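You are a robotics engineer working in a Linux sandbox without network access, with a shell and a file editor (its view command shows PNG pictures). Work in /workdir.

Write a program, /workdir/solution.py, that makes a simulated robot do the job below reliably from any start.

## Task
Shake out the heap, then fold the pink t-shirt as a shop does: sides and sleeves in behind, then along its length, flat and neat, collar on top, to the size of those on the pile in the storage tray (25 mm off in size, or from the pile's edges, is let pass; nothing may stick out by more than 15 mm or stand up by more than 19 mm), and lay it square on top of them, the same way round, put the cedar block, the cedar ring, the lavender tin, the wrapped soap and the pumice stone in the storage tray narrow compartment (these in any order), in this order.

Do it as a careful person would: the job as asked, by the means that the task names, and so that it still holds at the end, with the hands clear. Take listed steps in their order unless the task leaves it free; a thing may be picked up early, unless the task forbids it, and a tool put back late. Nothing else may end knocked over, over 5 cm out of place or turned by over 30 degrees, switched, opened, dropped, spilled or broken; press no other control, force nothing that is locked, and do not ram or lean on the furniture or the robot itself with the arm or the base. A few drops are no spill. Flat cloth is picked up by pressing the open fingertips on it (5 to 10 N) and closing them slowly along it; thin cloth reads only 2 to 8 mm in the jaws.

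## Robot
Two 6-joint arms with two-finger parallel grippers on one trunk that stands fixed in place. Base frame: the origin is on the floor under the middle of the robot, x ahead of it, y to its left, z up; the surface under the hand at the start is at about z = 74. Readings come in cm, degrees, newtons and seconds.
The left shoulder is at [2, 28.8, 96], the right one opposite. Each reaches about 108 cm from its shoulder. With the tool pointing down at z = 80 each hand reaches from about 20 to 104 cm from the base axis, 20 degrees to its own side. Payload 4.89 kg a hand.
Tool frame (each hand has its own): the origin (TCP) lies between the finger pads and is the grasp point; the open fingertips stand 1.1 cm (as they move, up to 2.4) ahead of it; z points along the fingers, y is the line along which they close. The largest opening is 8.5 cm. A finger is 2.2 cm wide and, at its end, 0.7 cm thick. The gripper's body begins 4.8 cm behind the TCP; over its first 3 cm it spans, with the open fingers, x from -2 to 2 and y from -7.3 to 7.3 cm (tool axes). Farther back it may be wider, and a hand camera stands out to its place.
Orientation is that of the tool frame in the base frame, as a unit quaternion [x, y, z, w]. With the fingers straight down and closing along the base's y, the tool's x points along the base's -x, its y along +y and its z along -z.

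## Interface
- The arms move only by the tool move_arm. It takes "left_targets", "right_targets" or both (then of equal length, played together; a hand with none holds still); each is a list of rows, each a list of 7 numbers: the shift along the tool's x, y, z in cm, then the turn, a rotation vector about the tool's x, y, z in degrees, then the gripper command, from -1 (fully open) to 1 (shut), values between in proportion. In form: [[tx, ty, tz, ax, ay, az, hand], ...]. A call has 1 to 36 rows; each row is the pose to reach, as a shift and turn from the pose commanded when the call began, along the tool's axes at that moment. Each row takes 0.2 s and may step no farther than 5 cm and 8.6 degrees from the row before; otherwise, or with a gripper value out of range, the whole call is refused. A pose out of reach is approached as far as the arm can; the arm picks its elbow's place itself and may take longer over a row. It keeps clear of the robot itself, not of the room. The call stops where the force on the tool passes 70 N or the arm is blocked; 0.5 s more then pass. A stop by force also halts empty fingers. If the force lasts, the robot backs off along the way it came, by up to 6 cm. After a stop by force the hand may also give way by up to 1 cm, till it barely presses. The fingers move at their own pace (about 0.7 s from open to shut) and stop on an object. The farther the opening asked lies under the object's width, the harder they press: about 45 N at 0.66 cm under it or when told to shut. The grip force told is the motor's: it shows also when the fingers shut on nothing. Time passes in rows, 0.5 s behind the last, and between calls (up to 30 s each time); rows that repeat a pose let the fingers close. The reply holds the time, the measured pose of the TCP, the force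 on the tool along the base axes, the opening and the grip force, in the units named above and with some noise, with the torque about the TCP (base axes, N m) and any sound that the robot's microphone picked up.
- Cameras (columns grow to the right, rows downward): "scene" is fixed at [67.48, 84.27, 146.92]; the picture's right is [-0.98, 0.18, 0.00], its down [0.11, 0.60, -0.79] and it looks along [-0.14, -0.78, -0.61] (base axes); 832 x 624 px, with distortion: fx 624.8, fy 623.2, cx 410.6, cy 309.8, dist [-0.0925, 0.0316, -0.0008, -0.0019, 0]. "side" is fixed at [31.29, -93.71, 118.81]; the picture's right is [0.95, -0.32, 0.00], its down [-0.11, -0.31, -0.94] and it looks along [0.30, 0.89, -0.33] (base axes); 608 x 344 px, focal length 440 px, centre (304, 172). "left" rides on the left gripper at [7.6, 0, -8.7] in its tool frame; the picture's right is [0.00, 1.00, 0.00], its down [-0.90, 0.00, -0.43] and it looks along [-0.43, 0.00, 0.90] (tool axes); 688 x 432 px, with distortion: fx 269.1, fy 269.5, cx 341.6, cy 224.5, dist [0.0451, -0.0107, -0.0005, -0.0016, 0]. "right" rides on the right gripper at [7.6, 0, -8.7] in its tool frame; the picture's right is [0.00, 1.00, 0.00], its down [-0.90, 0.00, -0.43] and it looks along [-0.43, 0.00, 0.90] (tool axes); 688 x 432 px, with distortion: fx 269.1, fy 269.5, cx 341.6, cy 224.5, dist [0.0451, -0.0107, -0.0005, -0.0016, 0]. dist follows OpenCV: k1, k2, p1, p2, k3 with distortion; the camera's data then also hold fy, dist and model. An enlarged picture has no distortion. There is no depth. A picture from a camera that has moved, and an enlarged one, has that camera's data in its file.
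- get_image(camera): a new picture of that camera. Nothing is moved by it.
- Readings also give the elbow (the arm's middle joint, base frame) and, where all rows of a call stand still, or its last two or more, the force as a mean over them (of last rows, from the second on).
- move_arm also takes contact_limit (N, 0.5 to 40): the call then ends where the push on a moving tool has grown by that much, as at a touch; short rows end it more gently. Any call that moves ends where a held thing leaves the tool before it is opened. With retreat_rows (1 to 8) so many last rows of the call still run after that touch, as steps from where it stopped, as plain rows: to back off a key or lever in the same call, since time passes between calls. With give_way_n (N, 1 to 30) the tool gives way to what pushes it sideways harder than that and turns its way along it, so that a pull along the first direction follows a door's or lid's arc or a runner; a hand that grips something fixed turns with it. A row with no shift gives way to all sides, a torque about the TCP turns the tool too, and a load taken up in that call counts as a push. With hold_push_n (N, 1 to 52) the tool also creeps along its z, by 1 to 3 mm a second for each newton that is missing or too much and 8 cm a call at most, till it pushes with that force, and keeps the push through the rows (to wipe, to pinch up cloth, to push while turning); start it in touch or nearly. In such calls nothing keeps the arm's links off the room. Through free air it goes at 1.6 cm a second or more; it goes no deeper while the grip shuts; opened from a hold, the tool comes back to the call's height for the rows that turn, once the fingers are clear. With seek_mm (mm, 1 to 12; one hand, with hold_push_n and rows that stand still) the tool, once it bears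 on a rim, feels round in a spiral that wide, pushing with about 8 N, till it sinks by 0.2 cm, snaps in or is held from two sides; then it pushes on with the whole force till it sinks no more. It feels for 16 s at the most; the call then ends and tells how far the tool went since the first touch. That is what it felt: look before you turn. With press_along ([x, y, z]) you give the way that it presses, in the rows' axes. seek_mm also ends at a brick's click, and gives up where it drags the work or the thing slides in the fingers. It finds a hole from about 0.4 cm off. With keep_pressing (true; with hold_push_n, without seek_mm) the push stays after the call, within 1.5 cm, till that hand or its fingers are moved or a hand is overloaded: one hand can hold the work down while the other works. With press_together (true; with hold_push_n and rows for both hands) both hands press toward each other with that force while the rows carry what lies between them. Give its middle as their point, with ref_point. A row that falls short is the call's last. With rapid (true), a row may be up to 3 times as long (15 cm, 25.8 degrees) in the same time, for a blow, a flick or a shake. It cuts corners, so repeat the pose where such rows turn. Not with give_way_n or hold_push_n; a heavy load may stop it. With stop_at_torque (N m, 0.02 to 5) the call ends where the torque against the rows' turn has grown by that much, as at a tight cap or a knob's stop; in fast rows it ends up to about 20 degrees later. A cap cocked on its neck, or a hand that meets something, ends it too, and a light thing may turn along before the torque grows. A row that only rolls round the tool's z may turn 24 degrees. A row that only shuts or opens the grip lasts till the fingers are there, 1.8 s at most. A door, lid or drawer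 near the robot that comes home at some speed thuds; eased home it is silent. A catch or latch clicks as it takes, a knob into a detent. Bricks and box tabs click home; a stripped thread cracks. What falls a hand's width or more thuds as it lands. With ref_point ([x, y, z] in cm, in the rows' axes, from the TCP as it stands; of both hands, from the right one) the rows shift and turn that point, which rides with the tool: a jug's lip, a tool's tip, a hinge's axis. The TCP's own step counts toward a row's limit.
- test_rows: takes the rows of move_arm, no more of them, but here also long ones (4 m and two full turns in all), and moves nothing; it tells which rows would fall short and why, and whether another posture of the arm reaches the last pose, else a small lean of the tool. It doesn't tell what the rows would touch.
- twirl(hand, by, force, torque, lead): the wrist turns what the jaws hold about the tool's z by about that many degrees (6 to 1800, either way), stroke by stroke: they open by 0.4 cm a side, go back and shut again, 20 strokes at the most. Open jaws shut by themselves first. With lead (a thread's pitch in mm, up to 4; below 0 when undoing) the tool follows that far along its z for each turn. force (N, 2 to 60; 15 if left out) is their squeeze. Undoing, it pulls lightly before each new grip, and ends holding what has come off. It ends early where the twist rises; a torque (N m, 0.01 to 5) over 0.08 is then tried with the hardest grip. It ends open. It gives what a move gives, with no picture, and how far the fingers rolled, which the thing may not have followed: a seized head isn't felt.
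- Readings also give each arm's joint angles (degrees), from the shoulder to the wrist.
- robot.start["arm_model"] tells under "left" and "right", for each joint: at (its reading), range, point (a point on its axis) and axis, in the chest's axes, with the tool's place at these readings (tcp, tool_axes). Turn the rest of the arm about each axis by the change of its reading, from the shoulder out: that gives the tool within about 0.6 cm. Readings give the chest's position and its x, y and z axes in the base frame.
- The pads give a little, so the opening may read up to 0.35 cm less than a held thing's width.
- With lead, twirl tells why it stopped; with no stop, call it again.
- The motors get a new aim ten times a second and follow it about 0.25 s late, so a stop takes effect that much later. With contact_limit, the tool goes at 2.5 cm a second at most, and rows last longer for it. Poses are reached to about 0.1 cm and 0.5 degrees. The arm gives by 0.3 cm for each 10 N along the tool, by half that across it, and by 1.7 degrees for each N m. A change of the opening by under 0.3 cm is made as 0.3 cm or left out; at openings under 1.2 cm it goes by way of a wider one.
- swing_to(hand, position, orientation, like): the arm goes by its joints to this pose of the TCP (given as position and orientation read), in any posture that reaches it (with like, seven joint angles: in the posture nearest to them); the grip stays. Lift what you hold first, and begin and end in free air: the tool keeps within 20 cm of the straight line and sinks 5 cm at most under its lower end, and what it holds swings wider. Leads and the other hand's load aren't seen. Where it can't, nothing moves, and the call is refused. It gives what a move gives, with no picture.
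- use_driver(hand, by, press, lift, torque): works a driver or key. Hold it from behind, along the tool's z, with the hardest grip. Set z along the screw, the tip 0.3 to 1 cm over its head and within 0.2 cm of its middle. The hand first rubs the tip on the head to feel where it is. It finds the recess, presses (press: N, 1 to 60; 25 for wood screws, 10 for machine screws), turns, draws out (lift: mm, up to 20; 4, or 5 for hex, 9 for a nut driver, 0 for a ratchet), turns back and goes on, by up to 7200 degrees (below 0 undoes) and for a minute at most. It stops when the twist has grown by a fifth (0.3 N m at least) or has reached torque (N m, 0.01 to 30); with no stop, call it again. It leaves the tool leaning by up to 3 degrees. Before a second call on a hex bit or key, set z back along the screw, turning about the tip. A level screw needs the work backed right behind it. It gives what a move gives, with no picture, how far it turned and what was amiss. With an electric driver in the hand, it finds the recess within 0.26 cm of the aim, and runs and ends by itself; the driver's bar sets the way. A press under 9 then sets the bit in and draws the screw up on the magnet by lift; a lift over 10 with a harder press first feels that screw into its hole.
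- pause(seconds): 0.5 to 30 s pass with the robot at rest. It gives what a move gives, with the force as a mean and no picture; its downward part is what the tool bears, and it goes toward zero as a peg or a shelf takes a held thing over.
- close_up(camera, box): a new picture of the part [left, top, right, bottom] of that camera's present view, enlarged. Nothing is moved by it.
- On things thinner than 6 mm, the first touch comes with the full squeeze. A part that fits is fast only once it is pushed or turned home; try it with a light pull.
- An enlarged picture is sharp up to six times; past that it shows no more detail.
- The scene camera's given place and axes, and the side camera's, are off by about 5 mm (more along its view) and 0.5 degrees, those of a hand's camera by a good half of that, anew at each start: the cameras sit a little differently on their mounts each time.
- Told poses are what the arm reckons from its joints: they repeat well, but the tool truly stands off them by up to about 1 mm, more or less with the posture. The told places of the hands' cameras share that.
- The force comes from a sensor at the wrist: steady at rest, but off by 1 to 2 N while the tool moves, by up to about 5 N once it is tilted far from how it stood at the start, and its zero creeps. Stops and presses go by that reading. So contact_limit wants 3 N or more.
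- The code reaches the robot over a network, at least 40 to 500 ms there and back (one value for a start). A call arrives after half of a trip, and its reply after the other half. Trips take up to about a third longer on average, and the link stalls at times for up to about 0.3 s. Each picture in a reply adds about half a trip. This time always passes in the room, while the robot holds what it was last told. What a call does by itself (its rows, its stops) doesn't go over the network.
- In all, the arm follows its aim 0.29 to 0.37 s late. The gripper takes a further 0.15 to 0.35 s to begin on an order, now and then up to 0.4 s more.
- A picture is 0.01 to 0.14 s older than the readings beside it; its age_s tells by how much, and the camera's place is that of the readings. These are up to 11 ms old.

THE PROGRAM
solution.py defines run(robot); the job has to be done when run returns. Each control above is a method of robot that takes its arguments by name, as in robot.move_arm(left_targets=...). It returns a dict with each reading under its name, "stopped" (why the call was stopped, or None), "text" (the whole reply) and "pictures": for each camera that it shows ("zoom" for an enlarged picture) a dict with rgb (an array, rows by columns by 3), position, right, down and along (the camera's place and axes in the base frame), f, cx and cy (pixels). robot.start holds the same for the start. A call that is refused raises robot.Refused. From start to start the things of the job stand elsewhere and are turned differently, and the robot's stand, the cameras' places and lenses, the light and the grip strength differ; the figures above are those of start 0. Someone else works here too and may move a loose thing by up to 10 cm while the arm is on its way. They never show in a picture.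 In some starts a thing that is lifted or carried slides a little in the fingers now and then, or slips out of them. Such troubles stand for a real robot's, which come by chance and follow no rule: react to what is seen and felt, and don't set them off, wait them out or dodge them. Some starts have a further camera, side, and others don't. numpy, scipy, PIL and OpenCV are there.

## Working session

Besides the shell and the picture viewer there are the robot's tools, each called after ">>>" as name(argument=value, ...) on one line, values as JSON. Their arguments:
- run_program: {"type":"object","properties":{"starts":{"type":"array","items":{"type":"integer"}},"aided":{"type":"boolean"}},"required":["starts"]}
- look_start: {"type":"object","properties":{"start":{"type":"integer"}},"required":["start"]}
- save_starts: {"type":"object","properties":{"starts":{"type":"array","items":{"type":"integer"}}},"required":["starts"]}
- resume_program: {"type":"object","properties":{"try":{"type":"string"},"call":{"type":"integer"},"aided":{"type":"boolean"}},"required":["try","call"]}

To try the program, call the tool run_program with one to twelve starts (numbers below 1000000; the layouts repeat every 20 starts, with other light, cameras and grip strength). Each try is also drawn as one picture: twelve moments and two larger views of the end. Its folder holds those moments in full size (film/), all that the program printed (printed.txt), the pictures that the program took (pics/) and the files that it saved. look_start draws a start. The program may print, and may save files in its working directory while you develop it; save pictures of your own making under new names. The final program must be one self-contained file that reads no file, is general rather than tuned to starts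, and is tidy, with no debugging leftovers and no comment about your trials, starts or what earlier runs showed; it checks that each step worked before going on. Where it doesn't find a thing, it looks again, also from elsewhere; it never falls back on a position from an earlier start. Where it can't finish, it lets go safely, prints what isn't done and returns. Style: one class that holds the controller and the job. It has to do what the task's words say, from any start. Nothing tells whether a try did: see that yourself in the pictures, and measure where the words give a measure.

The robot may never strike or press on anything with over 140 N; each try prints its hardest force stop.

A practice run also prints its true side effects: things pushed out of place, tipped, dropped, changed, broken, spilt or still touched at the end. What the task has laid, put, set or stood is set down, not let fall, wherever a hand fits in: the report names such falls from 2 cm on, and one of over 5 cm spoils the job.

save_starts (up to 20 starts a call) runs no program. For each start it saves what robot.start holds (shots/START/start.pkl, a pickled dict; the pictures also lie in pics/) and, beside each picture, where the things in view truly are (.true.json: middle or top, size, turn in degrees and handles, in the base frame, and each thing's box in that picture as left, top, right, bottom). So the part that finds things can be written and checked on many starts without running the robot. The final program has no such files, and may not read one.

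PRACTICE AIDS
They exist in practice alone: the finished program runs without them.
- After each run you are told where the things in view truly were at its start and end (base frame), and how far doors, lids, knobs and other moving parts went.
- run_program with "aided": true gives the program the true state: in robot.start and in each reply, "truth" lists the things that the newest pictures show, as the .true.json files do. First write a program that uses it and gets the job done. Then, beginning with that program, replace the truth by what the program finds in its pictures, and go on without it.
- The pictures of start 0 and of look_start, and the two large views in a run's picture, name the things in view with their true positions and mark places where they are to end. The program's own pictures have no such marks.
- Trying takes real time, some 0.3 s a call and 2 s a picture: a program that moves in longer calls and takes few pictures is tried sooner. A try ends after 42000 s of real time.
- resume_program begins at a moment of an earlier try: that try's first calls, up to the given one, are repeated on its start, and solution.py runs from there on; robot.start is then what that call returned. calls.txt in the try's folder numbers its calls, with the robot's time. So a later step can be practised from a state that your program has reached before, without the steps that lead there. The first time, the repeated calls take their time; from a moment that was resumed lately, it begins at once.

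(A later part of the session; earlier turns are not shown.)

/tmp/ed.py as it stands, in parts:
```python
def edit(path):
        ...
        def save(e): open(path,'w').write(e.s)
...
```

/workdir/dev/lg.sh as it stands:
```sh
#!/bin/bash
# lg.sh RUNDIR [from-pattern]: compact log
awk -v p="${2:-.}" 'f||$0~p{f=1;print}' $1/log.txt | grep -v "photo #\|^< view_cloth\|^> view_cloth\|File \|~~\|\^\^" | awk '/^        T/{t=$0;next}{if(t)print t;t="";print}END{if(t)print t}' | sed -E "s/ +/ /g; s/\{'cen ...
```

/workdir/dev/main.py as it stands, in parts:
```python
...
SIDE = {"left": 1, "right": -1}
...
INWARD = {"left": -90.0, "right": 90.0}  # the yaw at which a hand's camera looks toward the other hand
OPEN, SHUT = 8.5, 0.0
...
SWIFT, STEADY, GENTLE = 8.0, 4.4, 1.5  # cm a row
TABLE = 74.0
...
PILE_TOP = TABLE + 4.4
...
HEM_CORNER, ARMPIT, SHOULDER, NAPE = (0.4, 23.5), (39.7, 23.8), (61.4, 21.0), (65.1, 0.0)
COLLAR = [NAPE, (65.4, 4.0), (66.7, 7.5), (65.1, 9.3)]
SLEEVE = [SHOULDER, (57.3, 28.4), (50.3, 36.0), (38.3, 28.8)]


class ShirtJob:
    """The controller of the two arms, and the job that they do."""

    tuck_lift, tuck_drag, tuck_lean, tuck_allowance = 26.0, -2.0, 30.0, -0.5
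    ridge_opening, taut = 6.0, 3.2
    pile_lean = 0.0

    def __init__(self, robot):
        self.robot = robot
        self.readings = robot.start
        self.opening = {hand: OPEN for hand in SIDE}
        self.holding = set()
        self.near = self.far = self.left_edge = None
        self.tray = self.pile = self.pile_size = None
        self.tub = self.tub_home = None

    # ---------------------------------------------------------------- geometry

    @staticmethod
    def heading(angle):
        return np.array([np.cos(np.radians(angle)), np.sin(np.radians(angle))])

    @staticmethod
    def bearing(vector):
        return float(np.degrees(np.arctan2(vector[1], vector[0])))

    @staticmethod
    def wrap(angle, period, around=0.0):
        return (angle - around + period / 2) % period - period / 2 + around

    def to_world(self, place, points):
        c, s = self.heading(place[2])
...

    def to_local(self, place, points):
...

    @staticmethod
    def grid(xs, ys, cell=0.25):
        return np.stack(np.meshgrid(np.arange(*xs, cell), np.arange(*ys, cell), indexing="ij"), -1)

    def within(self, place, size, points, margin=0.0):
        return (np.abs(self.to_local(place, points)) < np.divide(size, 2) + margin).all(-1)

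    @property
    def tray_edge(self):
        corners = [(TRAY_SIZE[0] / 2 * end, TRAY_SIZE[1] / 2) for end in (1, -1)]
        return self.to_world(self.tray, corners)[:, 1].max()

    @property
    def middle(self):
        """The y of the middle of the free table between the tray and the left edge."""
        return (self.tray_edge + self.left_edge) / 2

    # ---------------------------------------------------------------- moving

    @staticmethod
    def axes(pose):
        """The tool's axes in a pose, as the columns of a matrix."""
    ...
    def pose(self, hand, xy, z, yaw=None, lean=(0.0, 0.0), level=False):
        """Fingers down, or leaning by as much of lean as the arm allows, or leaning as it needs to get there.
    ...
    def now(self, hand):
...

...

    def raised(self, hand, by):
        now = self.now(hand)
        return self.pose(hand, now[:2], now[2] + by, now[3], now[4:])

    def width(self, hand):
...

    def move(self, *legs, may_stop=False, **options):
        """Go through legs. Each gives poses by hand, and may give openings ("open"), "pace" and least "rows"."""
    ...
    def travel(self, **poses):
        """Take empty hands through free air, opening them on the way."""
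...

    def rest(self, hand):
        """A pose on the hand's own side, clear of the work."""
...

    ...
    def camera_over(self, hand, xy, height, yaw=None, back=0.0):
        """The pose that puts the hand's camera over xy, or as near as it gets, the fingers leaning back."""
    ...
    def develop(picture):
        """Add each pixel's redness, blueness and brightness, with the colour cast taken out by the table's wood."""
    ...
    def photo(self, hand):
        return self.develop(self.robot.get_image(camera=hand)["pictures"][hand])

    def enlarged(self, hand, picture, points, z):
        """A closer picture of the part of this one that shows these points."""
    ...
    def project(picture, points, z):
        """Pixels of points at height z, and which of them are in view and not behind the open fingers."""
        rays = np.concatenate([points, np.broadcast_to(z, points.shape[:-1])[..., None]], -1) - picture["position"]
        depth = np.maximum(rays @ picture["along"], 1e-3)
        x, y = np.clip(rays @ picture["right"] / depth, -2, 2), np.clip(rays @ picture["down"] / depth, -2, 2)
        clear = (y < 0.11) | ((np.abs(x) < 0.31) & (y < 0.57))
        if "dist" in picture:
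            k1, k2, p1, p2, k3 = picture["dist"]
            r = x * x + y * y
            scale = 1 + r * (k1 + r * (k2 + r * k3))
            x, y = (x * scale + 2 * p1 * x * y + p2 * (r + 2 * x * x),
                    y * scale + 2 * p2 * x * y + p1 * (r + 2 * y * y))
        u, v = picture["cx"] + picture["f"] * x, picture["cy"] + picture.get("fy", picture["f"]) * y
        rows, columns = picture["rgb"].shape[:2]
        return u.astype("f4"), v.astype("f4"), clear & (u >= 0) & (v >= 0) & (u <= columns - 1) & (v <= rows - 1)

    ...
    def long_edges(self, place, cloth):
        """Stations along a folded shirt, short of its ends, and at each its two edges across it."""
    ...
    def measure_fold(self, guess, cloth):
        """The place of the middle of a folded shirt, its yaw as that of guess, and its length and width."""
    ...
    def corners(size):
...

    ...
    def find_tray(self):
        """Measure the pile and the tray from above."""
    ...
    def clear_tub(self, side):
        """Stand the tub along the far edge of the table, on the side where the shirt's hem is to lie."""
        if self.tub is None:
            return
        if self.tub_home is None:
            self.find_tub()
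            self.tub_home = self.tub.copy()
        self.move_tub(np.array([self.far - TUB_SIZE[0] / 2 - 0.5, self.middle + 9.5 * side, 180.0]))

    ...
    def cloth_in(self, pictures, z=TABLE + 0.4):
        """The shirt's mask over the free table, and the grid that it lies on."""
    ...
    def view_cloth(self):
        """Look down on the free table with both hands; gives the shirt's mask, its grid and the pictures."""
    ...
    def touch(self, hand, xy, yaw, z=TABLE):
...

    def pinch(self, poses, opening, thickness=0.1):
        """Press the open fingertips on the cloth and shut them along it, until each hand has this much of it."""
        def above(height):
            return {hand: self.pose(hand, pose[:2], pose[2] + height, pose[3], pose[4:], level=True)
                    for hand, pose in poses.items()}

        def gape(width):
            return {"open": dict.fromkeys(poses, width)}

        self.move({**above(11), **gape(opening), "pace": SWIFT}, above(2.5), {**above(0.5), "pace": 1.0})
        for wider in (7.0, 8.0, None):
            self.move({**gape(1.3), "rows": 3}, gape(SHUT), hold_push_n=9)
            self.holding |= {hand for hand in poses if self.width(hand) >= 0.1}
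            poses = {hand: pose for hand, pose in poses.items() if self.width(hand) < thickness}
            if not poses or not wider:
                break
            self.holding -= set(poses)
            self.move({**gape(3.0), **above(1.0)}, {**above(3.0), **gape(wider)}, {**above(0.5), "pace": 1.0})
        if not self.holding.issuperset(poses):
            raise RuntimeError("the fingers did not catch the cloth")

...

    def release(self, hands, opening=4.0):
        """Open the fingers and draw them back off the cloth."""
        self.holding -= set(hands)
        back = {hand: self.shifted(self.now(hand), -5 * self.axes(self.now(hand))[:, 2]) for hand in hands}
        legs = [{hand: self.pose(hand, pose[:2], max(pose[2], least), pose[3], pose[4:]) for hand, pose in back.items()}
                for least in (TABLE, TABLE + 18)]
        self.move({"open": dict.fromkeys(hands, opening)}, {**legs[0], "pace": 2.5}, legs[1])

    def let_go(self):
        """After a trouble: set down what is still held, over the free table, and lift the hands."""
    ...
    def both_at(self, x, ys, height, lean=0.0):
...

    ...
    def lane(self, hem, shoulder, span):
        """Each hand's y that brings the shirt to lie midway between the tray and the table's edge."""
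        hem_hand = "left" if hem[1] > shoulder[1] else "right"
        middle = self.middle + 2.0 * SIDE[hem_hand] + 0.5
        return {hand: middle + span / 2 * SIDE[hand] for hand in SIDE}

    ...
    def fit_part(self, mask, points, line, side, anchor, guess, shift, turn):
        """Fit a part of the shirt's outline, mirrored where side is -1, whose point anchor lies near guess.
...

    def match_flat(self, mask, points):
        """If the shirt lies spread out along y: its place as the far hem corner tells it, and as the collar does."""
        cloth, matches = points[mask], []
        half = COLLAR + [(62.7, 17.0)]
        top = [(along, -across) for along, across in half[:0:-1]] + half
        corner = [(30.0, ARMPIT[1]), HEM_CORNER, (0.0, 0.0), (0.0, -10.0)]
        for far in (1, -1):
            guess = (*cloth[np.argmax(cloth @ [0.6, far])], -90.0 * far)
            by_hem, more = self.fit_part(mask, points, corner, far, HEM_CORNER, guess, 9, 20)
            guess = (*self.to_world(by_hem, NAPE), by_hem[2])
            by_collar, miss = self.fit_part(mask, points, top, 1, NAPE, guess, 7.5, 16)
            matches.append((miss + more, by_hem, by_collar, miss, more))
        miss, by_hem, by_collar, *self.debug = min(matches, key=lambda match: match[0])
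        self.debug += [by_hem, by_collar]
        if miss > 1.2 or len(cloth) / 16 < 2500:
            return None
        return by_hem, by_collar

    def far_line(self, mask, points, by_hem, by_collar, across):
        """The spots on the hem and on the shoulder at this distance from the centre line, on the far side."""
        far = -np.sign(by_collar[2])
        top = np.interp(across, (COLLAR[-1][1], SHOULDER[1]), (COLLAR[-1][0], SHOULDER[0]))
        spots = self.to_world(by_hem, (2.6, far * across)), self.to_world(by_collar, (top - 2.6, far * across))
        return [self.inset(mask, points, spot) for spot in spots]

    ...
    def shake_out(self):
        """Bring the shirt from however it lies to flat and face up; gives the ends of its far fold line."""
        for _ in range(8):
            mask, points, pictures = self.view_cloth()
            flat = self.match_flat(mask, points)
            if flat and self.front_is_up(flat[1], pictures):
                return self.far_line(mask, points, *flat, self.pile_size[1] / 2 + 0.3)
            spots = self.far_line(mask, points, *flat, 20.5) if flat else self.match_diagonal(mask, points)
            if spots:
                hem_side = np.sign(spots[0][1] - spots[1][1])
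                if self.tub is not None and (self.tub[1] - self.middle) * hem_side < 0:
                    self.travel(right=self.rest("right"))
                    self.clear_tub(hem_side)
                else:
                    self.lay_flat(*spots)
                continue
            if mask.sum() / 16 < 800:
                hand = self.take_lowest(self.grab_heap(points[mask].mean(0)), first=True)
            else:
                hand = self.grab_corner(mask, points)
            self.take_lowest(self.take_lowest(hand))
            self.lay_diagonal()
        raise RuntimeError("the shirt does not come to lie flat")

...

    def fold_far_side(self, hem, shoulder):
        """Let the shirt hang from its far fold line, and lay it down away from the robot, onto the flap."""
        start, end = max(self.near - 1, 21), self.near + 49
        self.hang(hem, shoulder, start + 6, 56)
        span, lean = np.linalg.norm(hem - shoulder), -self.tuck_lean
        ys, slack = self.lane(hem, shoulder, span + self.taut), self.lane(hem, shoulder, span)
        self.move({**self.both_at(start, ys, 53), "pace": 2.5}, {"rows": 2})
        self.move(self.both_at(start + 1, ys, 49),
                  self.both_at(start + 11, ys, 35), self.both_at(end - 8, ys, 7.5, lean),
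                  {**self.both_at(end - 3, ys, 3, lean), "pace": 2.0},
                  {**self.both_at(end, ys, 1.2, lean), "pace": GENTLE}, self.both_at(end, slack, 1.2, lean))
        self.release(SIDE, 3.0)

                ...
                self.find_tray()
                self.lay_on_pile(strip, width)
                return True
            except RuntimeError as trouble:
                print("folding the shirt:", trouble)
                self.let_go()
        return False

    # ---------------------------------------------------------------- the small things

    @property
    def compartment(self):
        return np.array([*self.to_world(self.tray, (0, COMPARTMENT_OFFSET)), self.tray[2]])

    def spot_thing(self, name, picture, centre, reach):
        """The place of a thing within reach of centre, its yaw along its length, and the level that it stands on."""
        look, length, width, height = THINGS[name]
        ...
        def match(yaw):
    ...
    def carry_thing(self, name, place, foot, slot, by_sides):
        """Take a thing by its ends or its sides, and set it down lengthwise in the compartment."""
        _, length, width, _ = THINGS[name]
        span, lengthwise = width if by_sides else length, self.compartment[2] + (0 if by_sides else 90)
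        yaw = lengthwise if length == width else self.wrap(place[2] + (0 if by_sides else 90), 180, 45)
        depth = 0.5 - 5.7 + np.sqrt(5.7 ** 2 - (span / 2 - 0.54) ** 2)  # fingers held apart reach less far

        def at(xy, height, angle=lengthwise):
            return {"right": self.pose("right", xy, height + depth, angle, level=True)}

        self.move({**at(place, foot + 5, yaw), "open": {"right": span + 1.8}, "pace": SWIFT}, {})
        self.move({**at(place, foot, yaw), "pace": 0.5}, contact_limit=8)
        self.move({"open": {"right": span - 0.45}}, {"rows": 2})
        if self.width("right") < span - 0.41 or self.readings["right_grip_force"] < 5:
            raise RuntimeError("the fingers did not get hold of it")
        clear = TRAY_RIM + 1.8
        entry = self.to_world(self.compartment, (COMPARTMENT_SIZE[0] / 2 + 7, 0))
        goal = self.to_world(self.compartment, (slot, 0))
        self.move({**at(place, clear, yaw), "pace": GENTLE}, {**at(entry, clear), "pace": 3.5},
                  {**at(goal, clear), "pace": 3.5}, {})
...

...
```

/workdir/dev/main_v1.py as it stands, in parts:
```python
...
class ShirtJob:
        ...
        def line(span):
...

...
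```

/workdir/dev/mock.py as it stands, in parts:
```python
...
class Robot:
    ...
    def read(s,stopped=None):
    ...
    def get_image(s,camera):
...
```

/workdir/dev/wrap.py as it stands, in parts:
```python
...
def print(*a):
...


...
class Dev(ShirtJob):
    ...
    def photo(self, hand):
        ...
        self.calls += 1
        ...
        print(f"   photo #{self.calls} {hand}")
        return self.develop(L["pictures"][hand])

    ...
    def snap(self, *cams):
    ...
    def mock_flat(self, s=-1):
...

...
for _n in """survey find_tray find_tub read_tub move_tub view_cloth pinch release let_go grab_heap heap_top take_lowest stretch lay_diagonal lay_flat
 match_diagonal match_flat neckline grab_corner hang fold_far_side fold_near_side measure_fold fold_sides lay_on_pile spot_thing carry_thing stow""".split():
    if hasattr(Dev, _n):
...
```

View /workdir/dev/o.png

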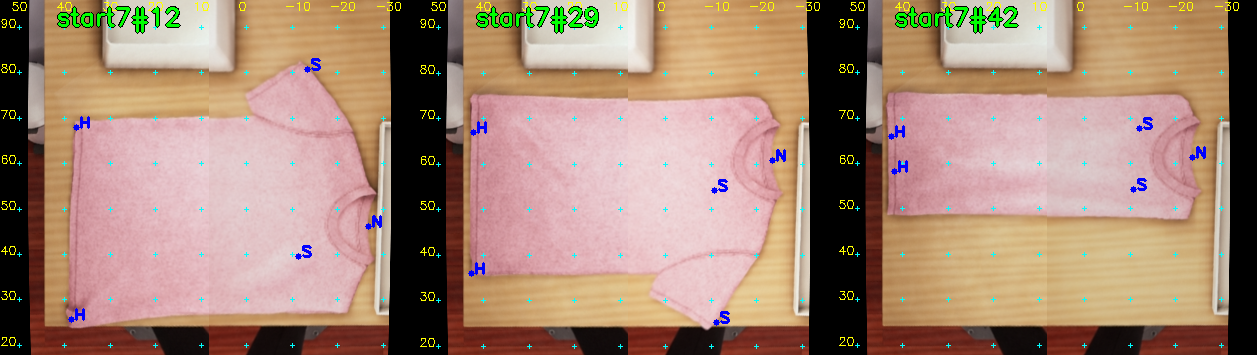

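View /workdir/runs/012_start7/film.png

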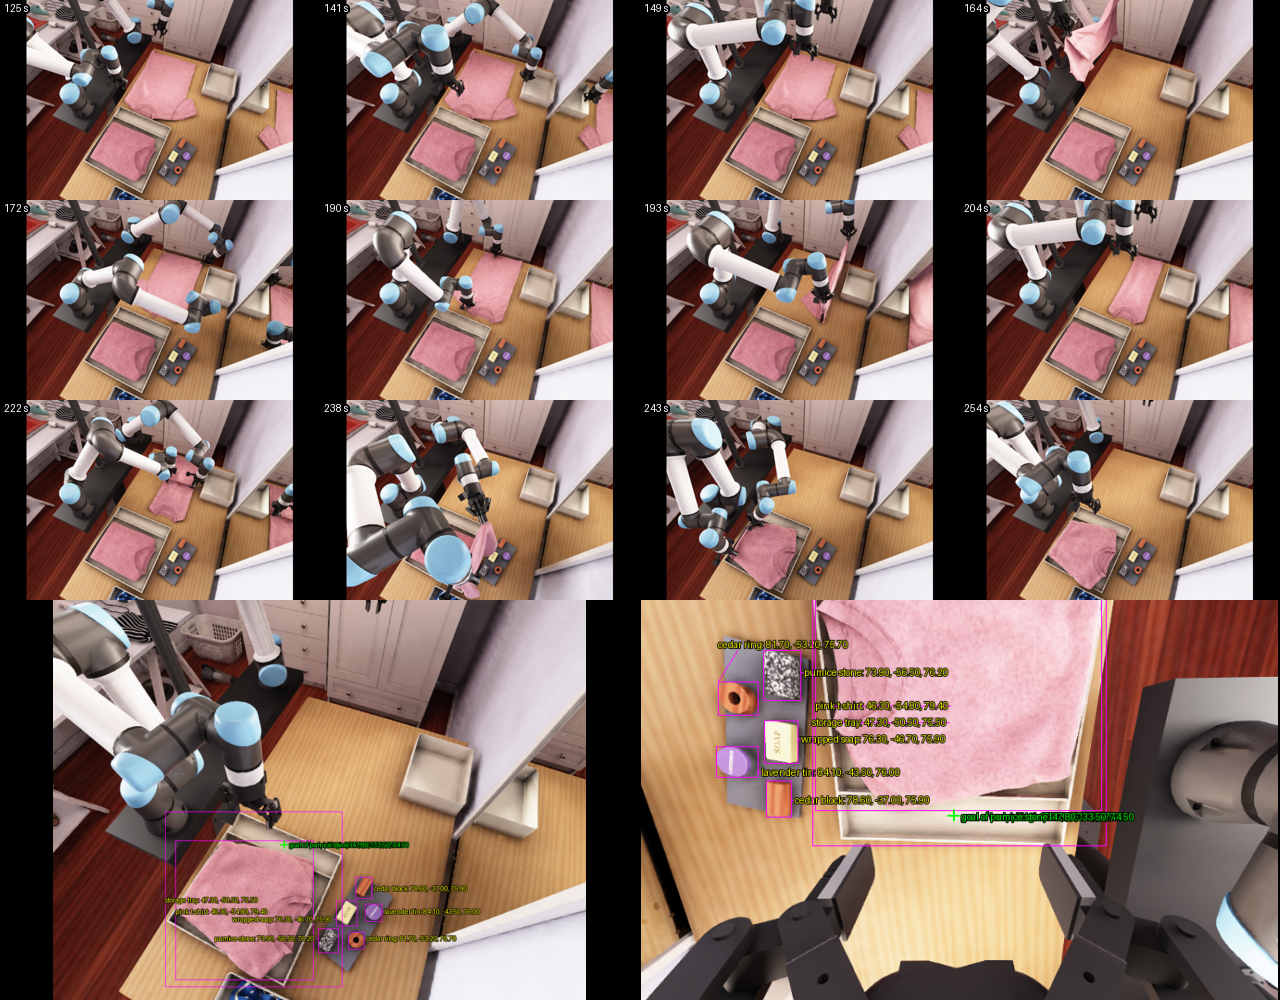

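```bash
cd /workdir; cp dev/main.py dev/main_v2.py; cat dev/ed.py; cat > /tmp/e1.py <<'EOF'
import re
p='/workdir/dev/main.py'
s=open(p).read()
def rep(a,b):
    global s
    assert s.count(a)==1,(s.count(a),a)
    s=s.replace(a,b)
def between(a,b,new):
    global s
    i=s.index(a); j=s.index(b,i); s=s[:i]+new+s[j:]

rep('''    tuck_lift, tuck_drag, tuck_lean, tuck_allowance = 26.0, -2.0, 30.0, -0.5
    ridge_opening, taut = 6.0, 3.2
    pile_lean = 0.0

''','')
rep('''SLEEVE = [SHOULDER, (57.3, 28.4), (50.3, 36.0), (38.3, 28.8)]
''','''SLEEVE = [SHOULDER, (57.3, 28.4), (50.3, 36.0), (38.3, 28.8)]
CORNER = [(30.0, ARMPIT[1]), HEM_CORNER, (0.0, 0.0), (0.0, -10.0)]
LOOP = 1.1  # the length of cloth that a fold takes up by being round
''')
rep('''    def raised(self, hand, by):''','''    @staticmethod
    def drawn_in(opening):
        """How much less far the fingertips reach when they are held apart."""
        return 5.7 - np.sqrt(5.7 ** 2 - (opening / 2 - 0.54) ** 2)

    def raised(self, hand, by):''')
rep('''        depth = 0.5 - 5.7 + np.sqrt(5.7 ** 2 - (span / 2 - 0.54) ** 2)  # fingers held apart reach less far
''','''        depth = 0.5 - self.drawn_in(span)
''')
rep('''        return self.develop(self.robot.get_image(camera=hand)["pictures"][hand])''',
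'''        return dict(self.develop(self.robot.get_image(camera=hand)["pictures"][hand]), shut=hand in self.holding)''')
rep('''which of them are in view and not behind the open fingers."""''','''which of them are in view and not behind the fingers."""''')
rep('''        clear = (y < 0.11) | ((np.abs(x) < 0.31) & (y < 0.57))
''','''        clear = (y < 0.11) | (y < 0.1 + 0.4 * np.abs(x) if picture.get("shut") else (np.abs(x) < 0.31) & (y < 0.57))
''')
rep('self.middle + 9.5 * side, 180.0','self.middle + 14 * side, 180.0')
between('    def pinch(self','    def release(', '''    def pinch(self, poses, opening, thickness=0.1, shut=None):
        """Press the open fingertips on the cloth and shut them along it, until each hand has this much of it.

        With shut, the hands go on to those poses while the fingers close."""
        def above(height, where=poses):
            return {hand: self.pose(hand, where[hand][:2], where[hand][2] + height, where[hand][3], where[hand][4:],
                                    level=True) for hand in hands}

        def gape(width):
            return {"open": dict.fromkeys(hands, width)}

        hands = list(poses)
        self.move({**above(11), **gape(opening), "pace": SWIFT}, above(2.5),
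                  {**above(0.5 - self.drawn_in(opening)), "pace": 1.0})
        for wider in (max(opening, 7.0), 8.0, None):
            self.move({"rows": 3}, {**above(0.6, shut or poses), **gape(1.3), "rows": 10}, gape(SHUT), hold_push_n=9)
            self.holding |= {hand for hand in hands if self.width(hand) >= 0.1}
            hands = [hand for hand in hands if self.width(hand) < thickness]
            if not hands or not wider:
                break
            self.holding -= set(hands)
            self.move({**gape(3.0), **above(1.0, shut or poses)}, {**above(3.5, shut or poses), **gape(wider)},
                      above(3.0), {**above(0.5 - self.drawn_in(wider)), "pace": 1.0})
        if not self.holding.issuperset(hands):
            raise RuntimeError("the fingers did not catch the cloth")

    def pinch_line(self, ends):
        """Pinch both layers at two spots, across the line between them; gives spots and yaws by hand."""
        spots = dict(zip(("right", "left"), sorted(ends, key=lambda spot: spot[1])))
        yaw = self.bearing(spots["left"] - spots["right"])
        yaws = {"left": yaw - 180, "right": yaw}
        self.pinch({hand: self.touch(hand, spots[hand], yaws[hand]) for hand in SIDE}, 6.0, 0.28)
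        return spots, yaws

    def pinch_edge(self, at, opening, thickness):
        """Hold the cloth down with one finger of each hand, and sweep its edge up against that with the other.

        at(depth, lean) gives the poses so far inside the edge, leaning inward. Gives how deep the grip is."""
        tilt = np.degrees(thickness / opening)
        self.pinch(at(opening / 2 - 0.7, 0.8 * tilt), opening, thickness, at(opening - 1.2, 2 * tilt))
        return opening - 0.7

''')
rep('''        middle = self.middle + 2.0 * SIDE[hem_hand] + 0.5
''','''        middle = self.middle + 0.5 * SIDE[hem_hand] + 0.5
''')
between('    def match_flat(','    def far_line(', '''    def fit_corner(self, mask, points, far):
        """Fit the far corner of the hem."""
        cloth = points[mask]
        guess = (*cloth[np.argmax(cloth @ [0.6, far])], -90.0 * far)
        return self.fit_part(mask, points, CORNER, far, HEM_CORNER, guess, 9, 20)

    def fit_collar(self, mask, points, nape, yaw, across):
        """Fit the collar, with the shoulders to this distance from the centre line."""
        half = COLLAR + [(self.shoulder_line(across), across)]
        top = [(along, -out) for along, out in half[:0:-1]] + half
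        return self.fit_part(mask, points, top, 1, NAPE, (*nape, yaw), 7.5, 16)

    @staticmethod
    def shoulder_line(across):
        return np.interp(across, (COLLAR[-1][1], SHOULDER[1]), (COLLAR[-1][0], SHOULDER[0]))

    def match_flat(self, mask, points):
        """If the shirt lies spread out along y: its place as the far hem corner tells it, and as the collar does."""
        matches = []
        for far in (1, -1):
            by_hem, more = self.fit_corner(mask, points, far)
            by_collar, miss = self.fit_collar(mask, points, self.to_world(by_hem, NAPE), by_hem[2], 17.0)
            matches.append((miss + more, by_hem, by_collar, miss, more))
        miss, by_hem, by_collar, *self.debug = min(matches, key=lambda match: match[0])
        self.debug += [by_hem, by_collar]
        if miss > 1.2 or mask.sum() / 16 < 2500:
            return None
        return by_hem, by_collar

''')
rep('''        top = np.interp(across, (COLLAR[-1][1], SHOULDER[1]), (COLLAR[-1][0], SHOULDER[0]))
''','''        top = self.shoulder_line(across)
''')
between('    def fold_far_side(','    # ---------------------------------------------------------------- the small things', '''    def fold_first_side(self, hem, shoulder):
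        """Let the shirt hang from its far fold line, and lay it down toward the robot: face down, the flap on top."""
        end = self.near + 9.5
        self.hang(hem, shoulder, end + 46, 56)
        span = np.linalg.norm(hem - shoulder)
        ys, slack = self.lane(hem, shoulder, span + 3.2), self.lane(hem, shoulder, span)
        self.move({**self.both_at(end + 50, ys, 53), "pace": 2.5}, {"rows": 2})
        self.move({**self.both_at(end + 45, ys, 47), "pace": 3.0}, self.both_at(end + 38, ys, 35),
                  self.both_at(end + 8, ys, 7.5, 20), {**self.both_at(end + 3, ys, 3, 20), "pace": 2.0},
                  {**self.both_at(end, ys, 1.2, 20), "pace": GENTLE}, self.both_at(end, slack, 1.2, 20))
        self.release(SIDE, 3.0)

    def fold_second_side(self, place, mask, points):
        """Carry the far hem corner and the far sleeve over onto the back, to leave a strip as wide as the pile."""
        far = int(-np.sign(place[2]))
        stations, edges = self.long_edges(place, points[mask])
        slope, offset = np.polyfit(stations, edges[-far], 1)
        if np.abs(edges[-far] - offset - slope * stations).max() > 2:
            raise RuntimeError("the first side did not fold in cleanly")
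        fold = np.array([*self.to_world(place, (0, offset + far * self.size[1])), place[2] + np.degrees(slope)])
        out = self.heading(fold[2] + 90 * far)
        by_hem, miss = self.fit_corner(mask, points, far)
        tip = self.to_world(by_hem, np.multiply(SLEEVE[2], (1, far)))
        by_sleeve, more = self.fit_part(mask, points, SLEEVE, far, SLEEVE[2], (*tip, by_hem[2]), 6, 16)
        if max(miss, more) > 1.0:
            raise RuntimeError("the second side does not lie flat")
        rims = self.to_world(by_hem, (2.4, far * HEM_CORNER[1])), self.to_world(by_sleeve, (52.0, far * 33.8))
        rims = dict(zip(("right", "left"), sorted(rims, key=lambda spot: spot[1])))
        yaws = {hand: INWARD[hand] + self.bearing(out) for hand in SIDE}
        depth = self.pinch_edge(lambda inside, lean: {
            hand: self.pose(hand, rims[hand] - out * inside, TABLE + 0.1, yaws[hand], -out * lean, level=True)
            for hand in SIDE}, 4.6, 0.28)

        def at(part, rise, lean, pull=0.7):
            """Poses at this part of each hand's own way from the fold line, and this part of it in height."""
            poses = {}
            for hand, rim in rims.items():
                flap = (rim - fold[:2]) @ out - depth
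                spot = rim - out * (depth + flap * (1 - part) - LOOP * min(part, 0)) + (0, pull * SIDE[hand])
                poses[hand] = self.pose(hand, spot, TABLE + 1.5 + flap * rise, yaws[hand], out * lean)
            return poses

        self.move({**at(0.7, 0.4, 0), "pace": 2.5}, {**at(0.0, 0.7, 15), "pace": 2.5},
                  {**at(-0.7, 0.3, 30), "pace": 2.5}, {**at(-1.0, 0.0, 35), "pace": GENTLE}, at(-1.0, 0.0, 35, 0.0))
        self.release(SIDE, 3.0)

    def abreast(self, place, along, half, z, lean=0.0, level=False):
        """Poses side by side, this far along from a place, with the jaws along it and the fingers leaning that way."""
        centre, across = self.to_world(place, (along, 0)), self.heading(place[2] - 90)
        x, y = centre + across * half
        aside = np.clip(0.9 * (-y - 20) + 1.5 * (38 - x), 0, 28)
        apart = {"left": (-aside - 12 * across[0], -aside / 3), "right": (0, 0)}  # keeps the arms off each other
        return {hand: self.pose(hand, centre + across * half * SIDE[hand], z, place[2] - 90,
                                lean * self.heading(place[2]) + apart[hand], level) for hand in SIDE}

    def end_of(self, place, cloth, end):
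        """The place of the middle of a folded shirt's hem (end -1) or shoulder line (1), and half a grip's span."""
        local = self.to_local(place, cloth) * (end, 1)
        across = local[np.abs(local[:, 0].max() - 9 - local[:, 0]) < 1.5, 1]
        middle, half = (across.min() + across.max()) / 2, np.ptp(across) / 2 - 3.2
        edge = local[np.abs(np.abs(local[:, 1] - middle) - half) < 0.5, 0].max()
        return np.array([*self.to_world(place, (end * edge, middle)), place[2]]), half

    def measure_folded(self, guess, length):
        """Look at the folded shirt; gives its place, its size, its mask and its grid."""
        mask, points, _ = self.view_cloth()
        place, size = self.measure_fold(guess, points[mask])
        _, edges = self.long_edges(place, points[mask])
        if np.abs(edges[1] - edges[-1] - self.size[1]).max() > 6 or abs(size[0] - length) > 6:
            raise RuntimeError("the shirt did not fold to the pile's size")
        return place, size, mask, points

    def fold_hem(self, strip, size, mask, points):
        """Draw the strip to where both hands reach its collar end, and carry its hem over onto the shoulders."""
        hem, half = self.end_of(strip, points[mask], -1)
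        top, _ = self.end_of(strip, points[mask], 1)
        top[:2] = self.to_world(top, (size[0] / 2 - self.to_local(strip, top)[0], 0))
        nape = self.to_world(top, (NAPE[0] - COLLAR[2][0], 0))
        before = self.to_world(self.fit_collar(mask, points, nape, strip[2], 12.0)[0], NAPE)
        depth = self.pinch_edge(lambda inside, lean: self.abreast(hem, inside, half, TABLE + 0.2, lean, True), 5.0, 0.45)
        flap = size[0] - self.size[0] - depth
        drag = max(top[1] - 36.0, 0.0)
        crease = np.array([*self.to_world(hem, (depth + flap - drag, 0)), strip[2]])
        half += 0.4
        self.move({**self.abreast(crease, drag - flap + 2.5, half, TABLE + 9), "pace": 2.5},
                  {**self.abreast(crease, 2.5 - flap, half, TABLE + 9), "pace": 3.0},
                  {**self.abreast(crease, -0.6 * flap, half, TABLE + 0.7 * flap), "pace": 3.0},
                  {**self.abreast(crease, -0.1 * flap, half, TABLE + 0.85 * flap), "pace": 3.0},
                  {**self.abreast(crease, 0.35 * flap, half, TABLE + 0.65 * flap), "pace": 3.0}, {"rows": 2})
        mask, points = self.cloth_in([self.photo("right")])
        if mask is None:
            raise RuntimeError("the collar is not seen")
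        collar, miss = self.fit_collar(mask, points, before - drag * self.heading(strip[2]), strip[2], 12.0)
        if miss > 1.0:
            raise RuntimeError("the collar is not seen")
        top[:2] += self.to_world(collar, NAPE) - before
        end = flap - self.size[0] - 1.5 * LOOP
        self.move({**self.abreast(top, end - 7, half, TABLE + 8, -20), "pace": 3.0},
                  {**self.abreast(top, end - 2, half, TABLE + 3.5, -25), "pace": 2.0},
                  {**self.abreast(top, end, half, TABLE + 2.0, -25), "pace": GENTLE})
        self.release(SIDE, 3.0)

    def lay_on_pile(self, bundle, size, mask, points):
        """Pick the folded shirt up by its shoulders and hem, and lay it on the pile face up, its fold first."""
        edge, half = self.end_of(bundle, points[mask], 1)
        self.travel(**self.abreast(edge, 0, half, TABLE + 25))
        depth = self.pinch_edge(lambda inside, lean: self.abreast(edge, -inside, half, TABLE + 0.4, -lean, True), 8.0, 0.8)
        hang = self.to_local(bundle, edge)[0] - depth + size[0] / 2
        start = np.array([*self.to_world(edge, (-depth - 0.8 * hang, 0)), edge[2]])
        end = np.array([*self.to_world(self.pile, (-size[0] / 2, 0)), self.wrap(self.pile[2] + 180, 360, edge[2])])
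        high, half = PILE_TOP + hang + 4, half + 0.3
        legs = [{**self.abreast(start, 0.6 * hang, half, TABLE + 0.4 * hang), "pace": 2.5},
                {**self.abreast(start, 0, half, high), "pace": 3.5}]
        for part in np.sin(np.linspace(0, np.pi / 2, 19)[1:]) ** 2:
            legs.append({**self.abreast(start + (end - start) * part, 0, half, high), "pace": 2 * SWIFT})
        self.move(*legs, {"rows": 3})
        legs = [{**self.abreast(end, 0, half, PILE_TOP + hang + 1), "pace": 2.0}]
        for part in np.linspace(0, 1, 15)[1:]:
            z = PILE_TOP + hang + 1 - (hang - 1) * part
            legs.append(self.abreast(end, -hang * part, half, z, 25 * part))
        self.move(*legs)
        self.release(SIDE, 4.0)
        self.move({"left": self.pose("left", (48, self.middle - 20), TABLE + 25, self.now("left")[3]), "pace": SWIFT},
                  {"left": self.rest("left"), "pace": SWIFT})

    def fold(self, hem, shoulder):
        """Fold the flat shirt, sides first; gives its place, its size, its mask and its grid."""
        place = np.array([self.near + 21, self.middle, 90.0 * np.sign(shoulder[1] - hem[1])])
        self.fold_first_side(hem, shoulder)
        self.fold_second_side(place, *self.view_cloth()[:2])
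        self.fold_hem(*self.measure_folded(place, COLLAR[2][0] + 1))
        return self.measure_folded(place, self.size[0])

    def do_shirt(self):
        for _ in range(3):
            try:
                folded = self.fold(*self.shake_out())
                self.find_tray()
                self.lay_on_pile(*folded)
                return True
            except RuntimeError as trouble:
                print("folding the shirt:", trouble)
                self.let_go()
        return False

''')
rep('''    @property
    def middle(self):''','''    @property
    def size(self):
        """The length and width to fold to: those of the pile, whose rounded edges look a little smaller."""
        return self.pile_size + (0.6, 1.0)

    @property
    def middle(self):''')
rep('self.far_line(mask, points, *flat, self.pile_size[1] / 2 + 0.3)','self.far_line(mask, points, *flat, (self.size[1] + LOOP) / 2)')
open(p,'w').write(s)
EOF
python3 /tmp/e1.py; grep -n "lane(" dev/main.py; sed -i 's/fold_far_side fold_near_side measure_fold fold_sides lay_on_pile/fold_first_side fold_second_side fit_part end_of measure_folded fold_hem measure_fold lay_on_pile/' dev/wrap.py; python3 - <<'EOF'
import re
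p='/workdir/dev/wrap.py'; s=open(p).read()
s=s.replace('return self.develop(L["pictures"][hand])','return dict(self.develop(L["pictures"][hand]), shut=hand in self.holding)')
open(p,'w').write(s)
EOF
```

```text
def edit(path):
    class E:
        def __init__(e): e.s=open(path).read()
        def between(e,a,b,new):
            i=e.s.index(a); j=e.s.index(b,i); e.s=e.s[:i]+new+e.s[j:]
        def rep(e,a,b):
            assert e.s.count(a)==1,(e.s.count(a),a); e.s=e.s.replace(a,b)
        def save(e): open(path,'w').write(e.s)
    return E()
745:                  {**self.both_at(x, self.lane(hem, shoulder, np.linalg.norm(hem - shoulder)), height), "pace": 6.0})
747:    def lane(self, hem, shoulder, span):
757:        ys = self.lane(hem, shoulder, self.stretch(6))
874:        ys, slack = self.lane(hem, shoulder, span + 3.2), self.lane(hem, shoulder, span)
```

```bash
cd /workdir; python3 - <<'EOF'
import sys; sys.path.insert(0,'dev')
from ed import edit
e=edit('dev/main.py'); e.rep('(1 - part) - LOOP * min(part, 0))','(1 - part) + LOOP * min(part, 0))'); e.save()
EOF
cat > dev/x5.py <<'EOF'


class Job(Dev):
    swap = False

    def move(self, *legs, **k):
        out = super().move(*legs, **k)
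        if self.holding and getattr(self, "filming", False):
            self.snap("scene", "side")
        return out

    def view_cloth(self):
        out = super().view_cloth()
        self.snap("scene", "side")
        return out

    def abreast(self, place, along, half, z, lean=0.0, level=False):
        if not self.swap:
            return super().abreast(np.array([*place[:2], place[2] + 180]), -along, half, z, -lean, level)
        centre, across = self.to_world(place, (along, 0)), self.heading(place[2] - 90)
        x, y = centre + across * half
        aside = np.clip(0.9 * (-y - 20) + 1.5 * (38 - x), 0, 28)
        apart = {"left": (-aside - 8 * across[0], -aside / 3), "right": (12 * across[0], 0)}
        return {hand: self.pose(hand, centre + across * half * SIDE[hand], z, place[2] + 90,
                                lean * self.heading(place[2]) + apart[hand], level) for hand in SIDE}

    def stereo(self, xy, size, z):
        for dy in (-7, 7):
            self.travel(right=self.camera_over("right", xy[:2] + [0, dy], 45, back=9.5))
            self.enlarged("right", self.photo("right"), self.to_world(xy, self.corners(size)), z)

    def run(self):
        self.near, self.far, self.left_edge = 24.0, 104.0, 44.5
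        self.pile, self.pile_size, self.tray = np.array([47.1, -54.6, -0.7]), np.array([35.7, 27.2]), np.array([47.5, -50.2, -1.8])
        self.tub = self.tub_home = np.array([91.9, 22.0, 180.0])
        if self.mock:
            self.mock_flat(); self.robot.tub = self.tub.copy()
        self.filming = True
        folded = self.fold(*self.shake_out())
        self.travel(left=self.rest("left"))
        self.stereo(folded[0], (44, 36), TABLE + 2)
        self.find_tray()
        self.swap = True
        self.lay_on_pile(*folded)
        self.stereo(self.pile, (44, 36), PILE_TOP + 2)
        self.snap("scene", "side")
EOF
cat dev/main.py dev/wrap.py dev/x5.py > solution.py; python3 dev/mock.py 7; dev/lg.sh /tmp/mock7 | grep -v "^ T" | cut -c1-200
```

```text
EXC RuntimeError("the shirt did not fold to the pile's size")
layout 7 clock 66 real 3
time 66.10000000000002
 0s c1.9 #1 n7 | l [54.0 27.6 116.8 -90.0 -0.0 -0.0] F[0.0 0.0 0.0] w8.5 g0 | r [54.0 -11.2 116.8 90.0 -0.0 0.0] F[0.0 0.0 0.0] w8.5 g0 
> match_flat (<(352, 379)> <(352, 379, 2)>) 
> fit_part (<(352, 379)> <(352, 379, 2)> ((30.0 23.8) (0.4 23.5) (0.000 0.000) (0.000 -10.0)) 1 (0.4 23.5) (73.2 41.2 -90.0) 9 20) 
< fit_part ([49.9 41.4 -89.5] 0.083) 
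> fit_part (<(352, 379)> <(352, 379, 2)> ((62.7 -17.0) (65.1 -9.3) (66.7 -7.5) (65.4 -4.0) (65.1 0.000) (65.4 4.0) (66.7 7.5) (65.1 9.3) (62.7 17.0)) 1 (65.1 0.000) (50.4 -23.7 -89.5) 7.5 16) 
< fit_part ([50.0 41.1 -90.0] 0.048) 
> fit_part (<(352, 379)> <(352, 379, 2)> ((30.0 23.8) (0.4 23.5) (0.000 0.000) (0.000 -10.0)) -1 (0.4 23.5) (78.0 -16.3 90.0) 9 20) 
< fit_part ([61.7 -23.5 112.5] 1.1) 
> fit_part (<(352, 379)> <(352, 379, 2)> ((62.7 -17.0) (65.1 -9.3) (66.7 -7.5) (65.4 -4.0) (65.1 0.000) (65.4 4.0) (66.7 7.5) (65.1 9.3) (62.7 17.0)) 1 (65.1 0.000) (36.8 36.7 112.5) 7.5 16) 
< fit_part ([42.9 -23.8 93.1] 0.7) 
< match_flat ([49.9 41.4 -89.5] [50.0 41.1 -90.0]) 
 score [0.05 0.08] 3367.625
> fold_first_side ([64.5 38.9] [64.8 -19.6]) 
> hang ([64.5 38.9] [64.8 -19.6] 79.5 56) 
> pinch ({left:[64.5 38.9 74.0 -89.8 0.0 0.0] right:[64.8 -19.6 74.0 90.2 0.0 0.0]} 6.0 0.280) 
 0s c4.8 #4 n10 | l [64.5 38.9 73.9 -89.8 -0.0 -0.0] F[0.0 0.0 0.0] w6.0 g0 | r [64.8 -19.6 73.9 90.2 -0.0 0.0] F[0.0 0.0 0.0] w6.0 g0 
 0s c12.1 #5 n14 {hold_push_n:9} | l [64.5 38.9 74.0 -89.8 -0.0 -0.0] e0.6 F[0.0 -2.0 -0.0] w0.5 g40 | r [64.8 -19.6 74.0 90.2 -0.0 0.0] e0.6 F[-0.0 2.0 0.0] w0.5 g40 
 1s c14.8 #6 n11 | l [79.5 38.5 130.0 -90.0 16.3 2.2] F[-0.0 -2.0 -0.0] w0.5 g40 | r [79.5 -20.0 130.0 90.0 20.9 2.4] F[0.0 2.0 0.0] w0.5 g40 
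 1s c16.3 #7 n5 | l [83.5 40.1 127.0 -90.0 17.8 2.7] F[-0.0 -6.7 -0.0] w0.5 g40 | r [83.5 -21.6 127.0 90.0 22.4 2.0] F[0.0 6.7 0.0] w0.5 g40 
 1s c21.8 #8 n25 | l [33.5 38.5 75.2 -90.0 -4.2 -1.7] F[-0.0 -2.1 -0.0] w0.5 g40 | r [33.5 -20.0 75.2 90.0 18.7 -0.0] F[0.0 2.1 0.0] w0.5 g40 
> release ({left:1 right:-1} 3.0) 
 1s c23.7 #9 n7 | l [33.9 38.6 92.0 -90.0 -4.2 -1.7] F[0.0 0.0 0.0] w3.0 g0 | r [31.9 -20.0 92.0 90.0 14.9 -0.0] F[0.0 0.0 0.0] w3.0 g0 
 1s c25.4 #10 n6 | l [54.0 27.6 116.8 -90.0 -0.0 -0.0] F[0.0 0.0 0.0] w8.5 g0 | r [54.0 -11.2 116.8 90.0 0.0 -0.0] F[0.0 0.0 0.0] w8.5 g0 
> fold_second_side ([45.0 8.2 -90.0] <(352, 379)> <(352, 379, 2)>) 
> fit_part (<(352, 379)> <(352, 379, 2)> ((30.0 23.8) (0.4 23.5) (0.000 0.000) (0.000 -10.0)) 1 (0.4 23.5) (71.0 39.7 -90.0) 9 20) 
< fit_part ([47.7 40.4 -91.3] 0.152) 
> fit_part (<(352, 379)> <(352, 379, 2)> ((61.4 21.0) (57.3 28.4) (50.3 36.0) (38.3 28.8)) 1 (50.3 36.0) (82.6 -10.7 -91.3) 6 16) 
< fit_part ([44.5 40.3 -87.9] 0.136) 
> pinch ({left:[69.6 37.5 74.1 -90.1 -2.8 0.0] right:[78.6 -10.4 74.1 89.9 -2.8 0.0]} 4.6 0.280 {left:[67.8 37.5 74.1 -90.1 -7.0 0.0] right:[76.8 -10.4 74.1 89.9 -7.0 0.0]}) 
 1s c28.5 #13 n11 | l [69.6 37.5 74.3 -90.1 -2.8 0.0] F[0.0 0.0 0.0] w4.6 g0 | r [78.6 -10.4 74.3 89.9 -2.8 0.0] F[0.0 0.0 0.0] w4.6 g0 
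 1s c35.8 #14 n14 {hold_push_n:9} | l [67.7 37.5 74.0 -90.1 -7.0 0.0] e0.7 F[0.0 -0.0 -0.0] w0.5 g40 | r [76.7 -10.4 74.0 89.9 -7.0 0.0] e0.7 F[-0.0 0.0 0.0] w0.5 g40 
 2s c40.3 #15 n20 | l [55.1 37.5 75.5 -90.1 35.0 -0.0] F[-0.0 -0.0 -0.0] w0.5 g40 | r [46.0 -10.4 75.5 89.9 35.0 -0.0] F[0.0 0.0 0.0] w0.5 g40 
> release ({left:1 right:-1} 3.0) 
 2s c42.0 #16 n6 | l [52.2 37.5 92.0 -90.1 35.0 -0.0] F[0.0 0.0 0.0] w3.0 g0 | r [43.1 -10.4 92.0 89.9 35.0 -0.0] F[0.0 0.0 0.0] w3.0 g0 
> measure_folded ([45.0 8.2 -90.0] 67.7) 
 2s c43.5 #17 n5 | l [54.0 27.6 116.8 -90.0 0.0 -0.0] F[0.0 0.0 0.0] w8.5 g0 | r [54.0 -11.2 116.8 90.0 0.0 -0.0] F[0.0 0.0 0.0] w8.5 g0 
> measure_fold ([45.0 8.2 -90.0] <(28894, 2)>) 
< measure_fold ([46.6 7.7 -89.8] [66.0 28.0]) 
< measure_folded ([46.6 7.7 -89.8] [66.0 28.0] <(352, 379)> <(352, 379, 2)>) 
> fold_hem ([46.6 7.7 -89.8] [66.0 28.0] <(352, 379)> <(352, 379, 2)>) 
> end_of ([46.6 7.7 -89.8] <(28894, 2)> -1) 
< end_of ([46.2 40.5 -89.8] 10.8) 
> end_of ([46.6 7.7 -89.8] <(28894, 2)> 1) 
< end_of ([46.4 -23.4 -89.8] 10.9) 
> fit_part (<(352, 379)> <(352, 379, 2)> ((64.2 -12.0) (65.1 -9.3) (66.7 -7.5) (65.4 -4.0) (65.1 0.000) (65.4 4.0) (66.7 7.5) (65.1 9.3) (64.2 12.0)) 1 (65.1 0.000) (46.4 -23.7 -89.8) 7.5 16) 
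< fit_part ([45.7 41.2 -88.6] 0.042) 
> pinch ({left:[57.0 38.7 74.2 0.2 -12.0 -4.1] right:[35.4 38.6 74.2 0.2 0.0 -4.1]} 5.0 0.5 {left:[57.0 36.7 74.2 0.2 -12.0 -10.3] right:[35.4 36.6 74.2 0.2 0.0 -10.3]}) 
 2s c47.0 #20 n13 | l [57.0 38.7 74.4 0.2 -12.0 -4.1] F[0.0 0.0 0.0] w5.0 g0 | r [35.4 38.6 74.4 0.2 0.0 -4.1] F[0.0 0.0 0.0] w5.0 g0 
 2s c54.3 #21 n14 {hold_push_n:9} | l [56.9 36.6 74.0 0.2 -12.0 -10.3] e0.8 F[-3.0 -0.0 0.0] w0.5 g40 | r [35.4 36.5 74.0 0.2 0.0 -10.3] e0.8 F[3.0 0.0 -0.0] w0.5 g40 
 3s c59.0 #22 n21 | l [57.6 1.9 90.5 0.2 -12.0 0.0] F[-4.5 -0.0 0.0] w0.5 g40 | r [35.2 1.8 90.5 0.2 0.0 -0.0] F[4.5 0.0 -0.0] w0.5 g40 
> fit_part (<(352, 379)> <(352, 379, 2)> ((64.2 -12.0) (65.1 -9.3) (66.7 -7.5) (65.4 -4.0) (65.1 0.000) (65.4 4.0) (66.7 7.5) (65.1 9.3) (64.2 12.0)) 1 (65.1 0.000) (47.3 -23.9 -89.8) 7.5 16) 
< fit_part ([44.9 41.3 -88.1] 0.254) 
 3s c61.7 #24 n10 | l [57.4 -12.6 76.0 0.2 -12.1 25.0] F[-4.5 -0.0 0.0] w0.5 g40 | r [35.0 -12.7 76.0 0.2 -0.1 25.0] F[4.5 0.0 -0.0] w0.5 g40 
> release ({left:1 right:-1} 3.0) 
 3s c63.6 #25 n7 | l [58.4 -14.7 92.0 0.2 -6.4 20.1] F[0.0 0.0 0.0] w3.0 g0 | r [35.0 -14.8 92.0 0.2 -0.1 25.0] F[0.0 0.0 0.0] w3.0 g0 
> measure_folded ([45.0 8.2 -90.0] 36.3) 
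 3s c65.7 #26 n8 | l [54.0 27.6 116.8 -90.0 -0.0 -0.0] F[0.0 0.0 0.0] w8.5 g0 | r [54.0 -11.2 116.8 90.0 0.0 -0.0] F[0.0 0.0 0.0] w8.5 g0 
> measure_fold ([45.0 8.2 -90.0] <(16790, 2)>) 
< measure_fold ([47.2 -6.1 -92.6] [39.2 30.2]) 
Traceback (most recent call last):
RuntimeError: the shirt did not fold to the piles size
```

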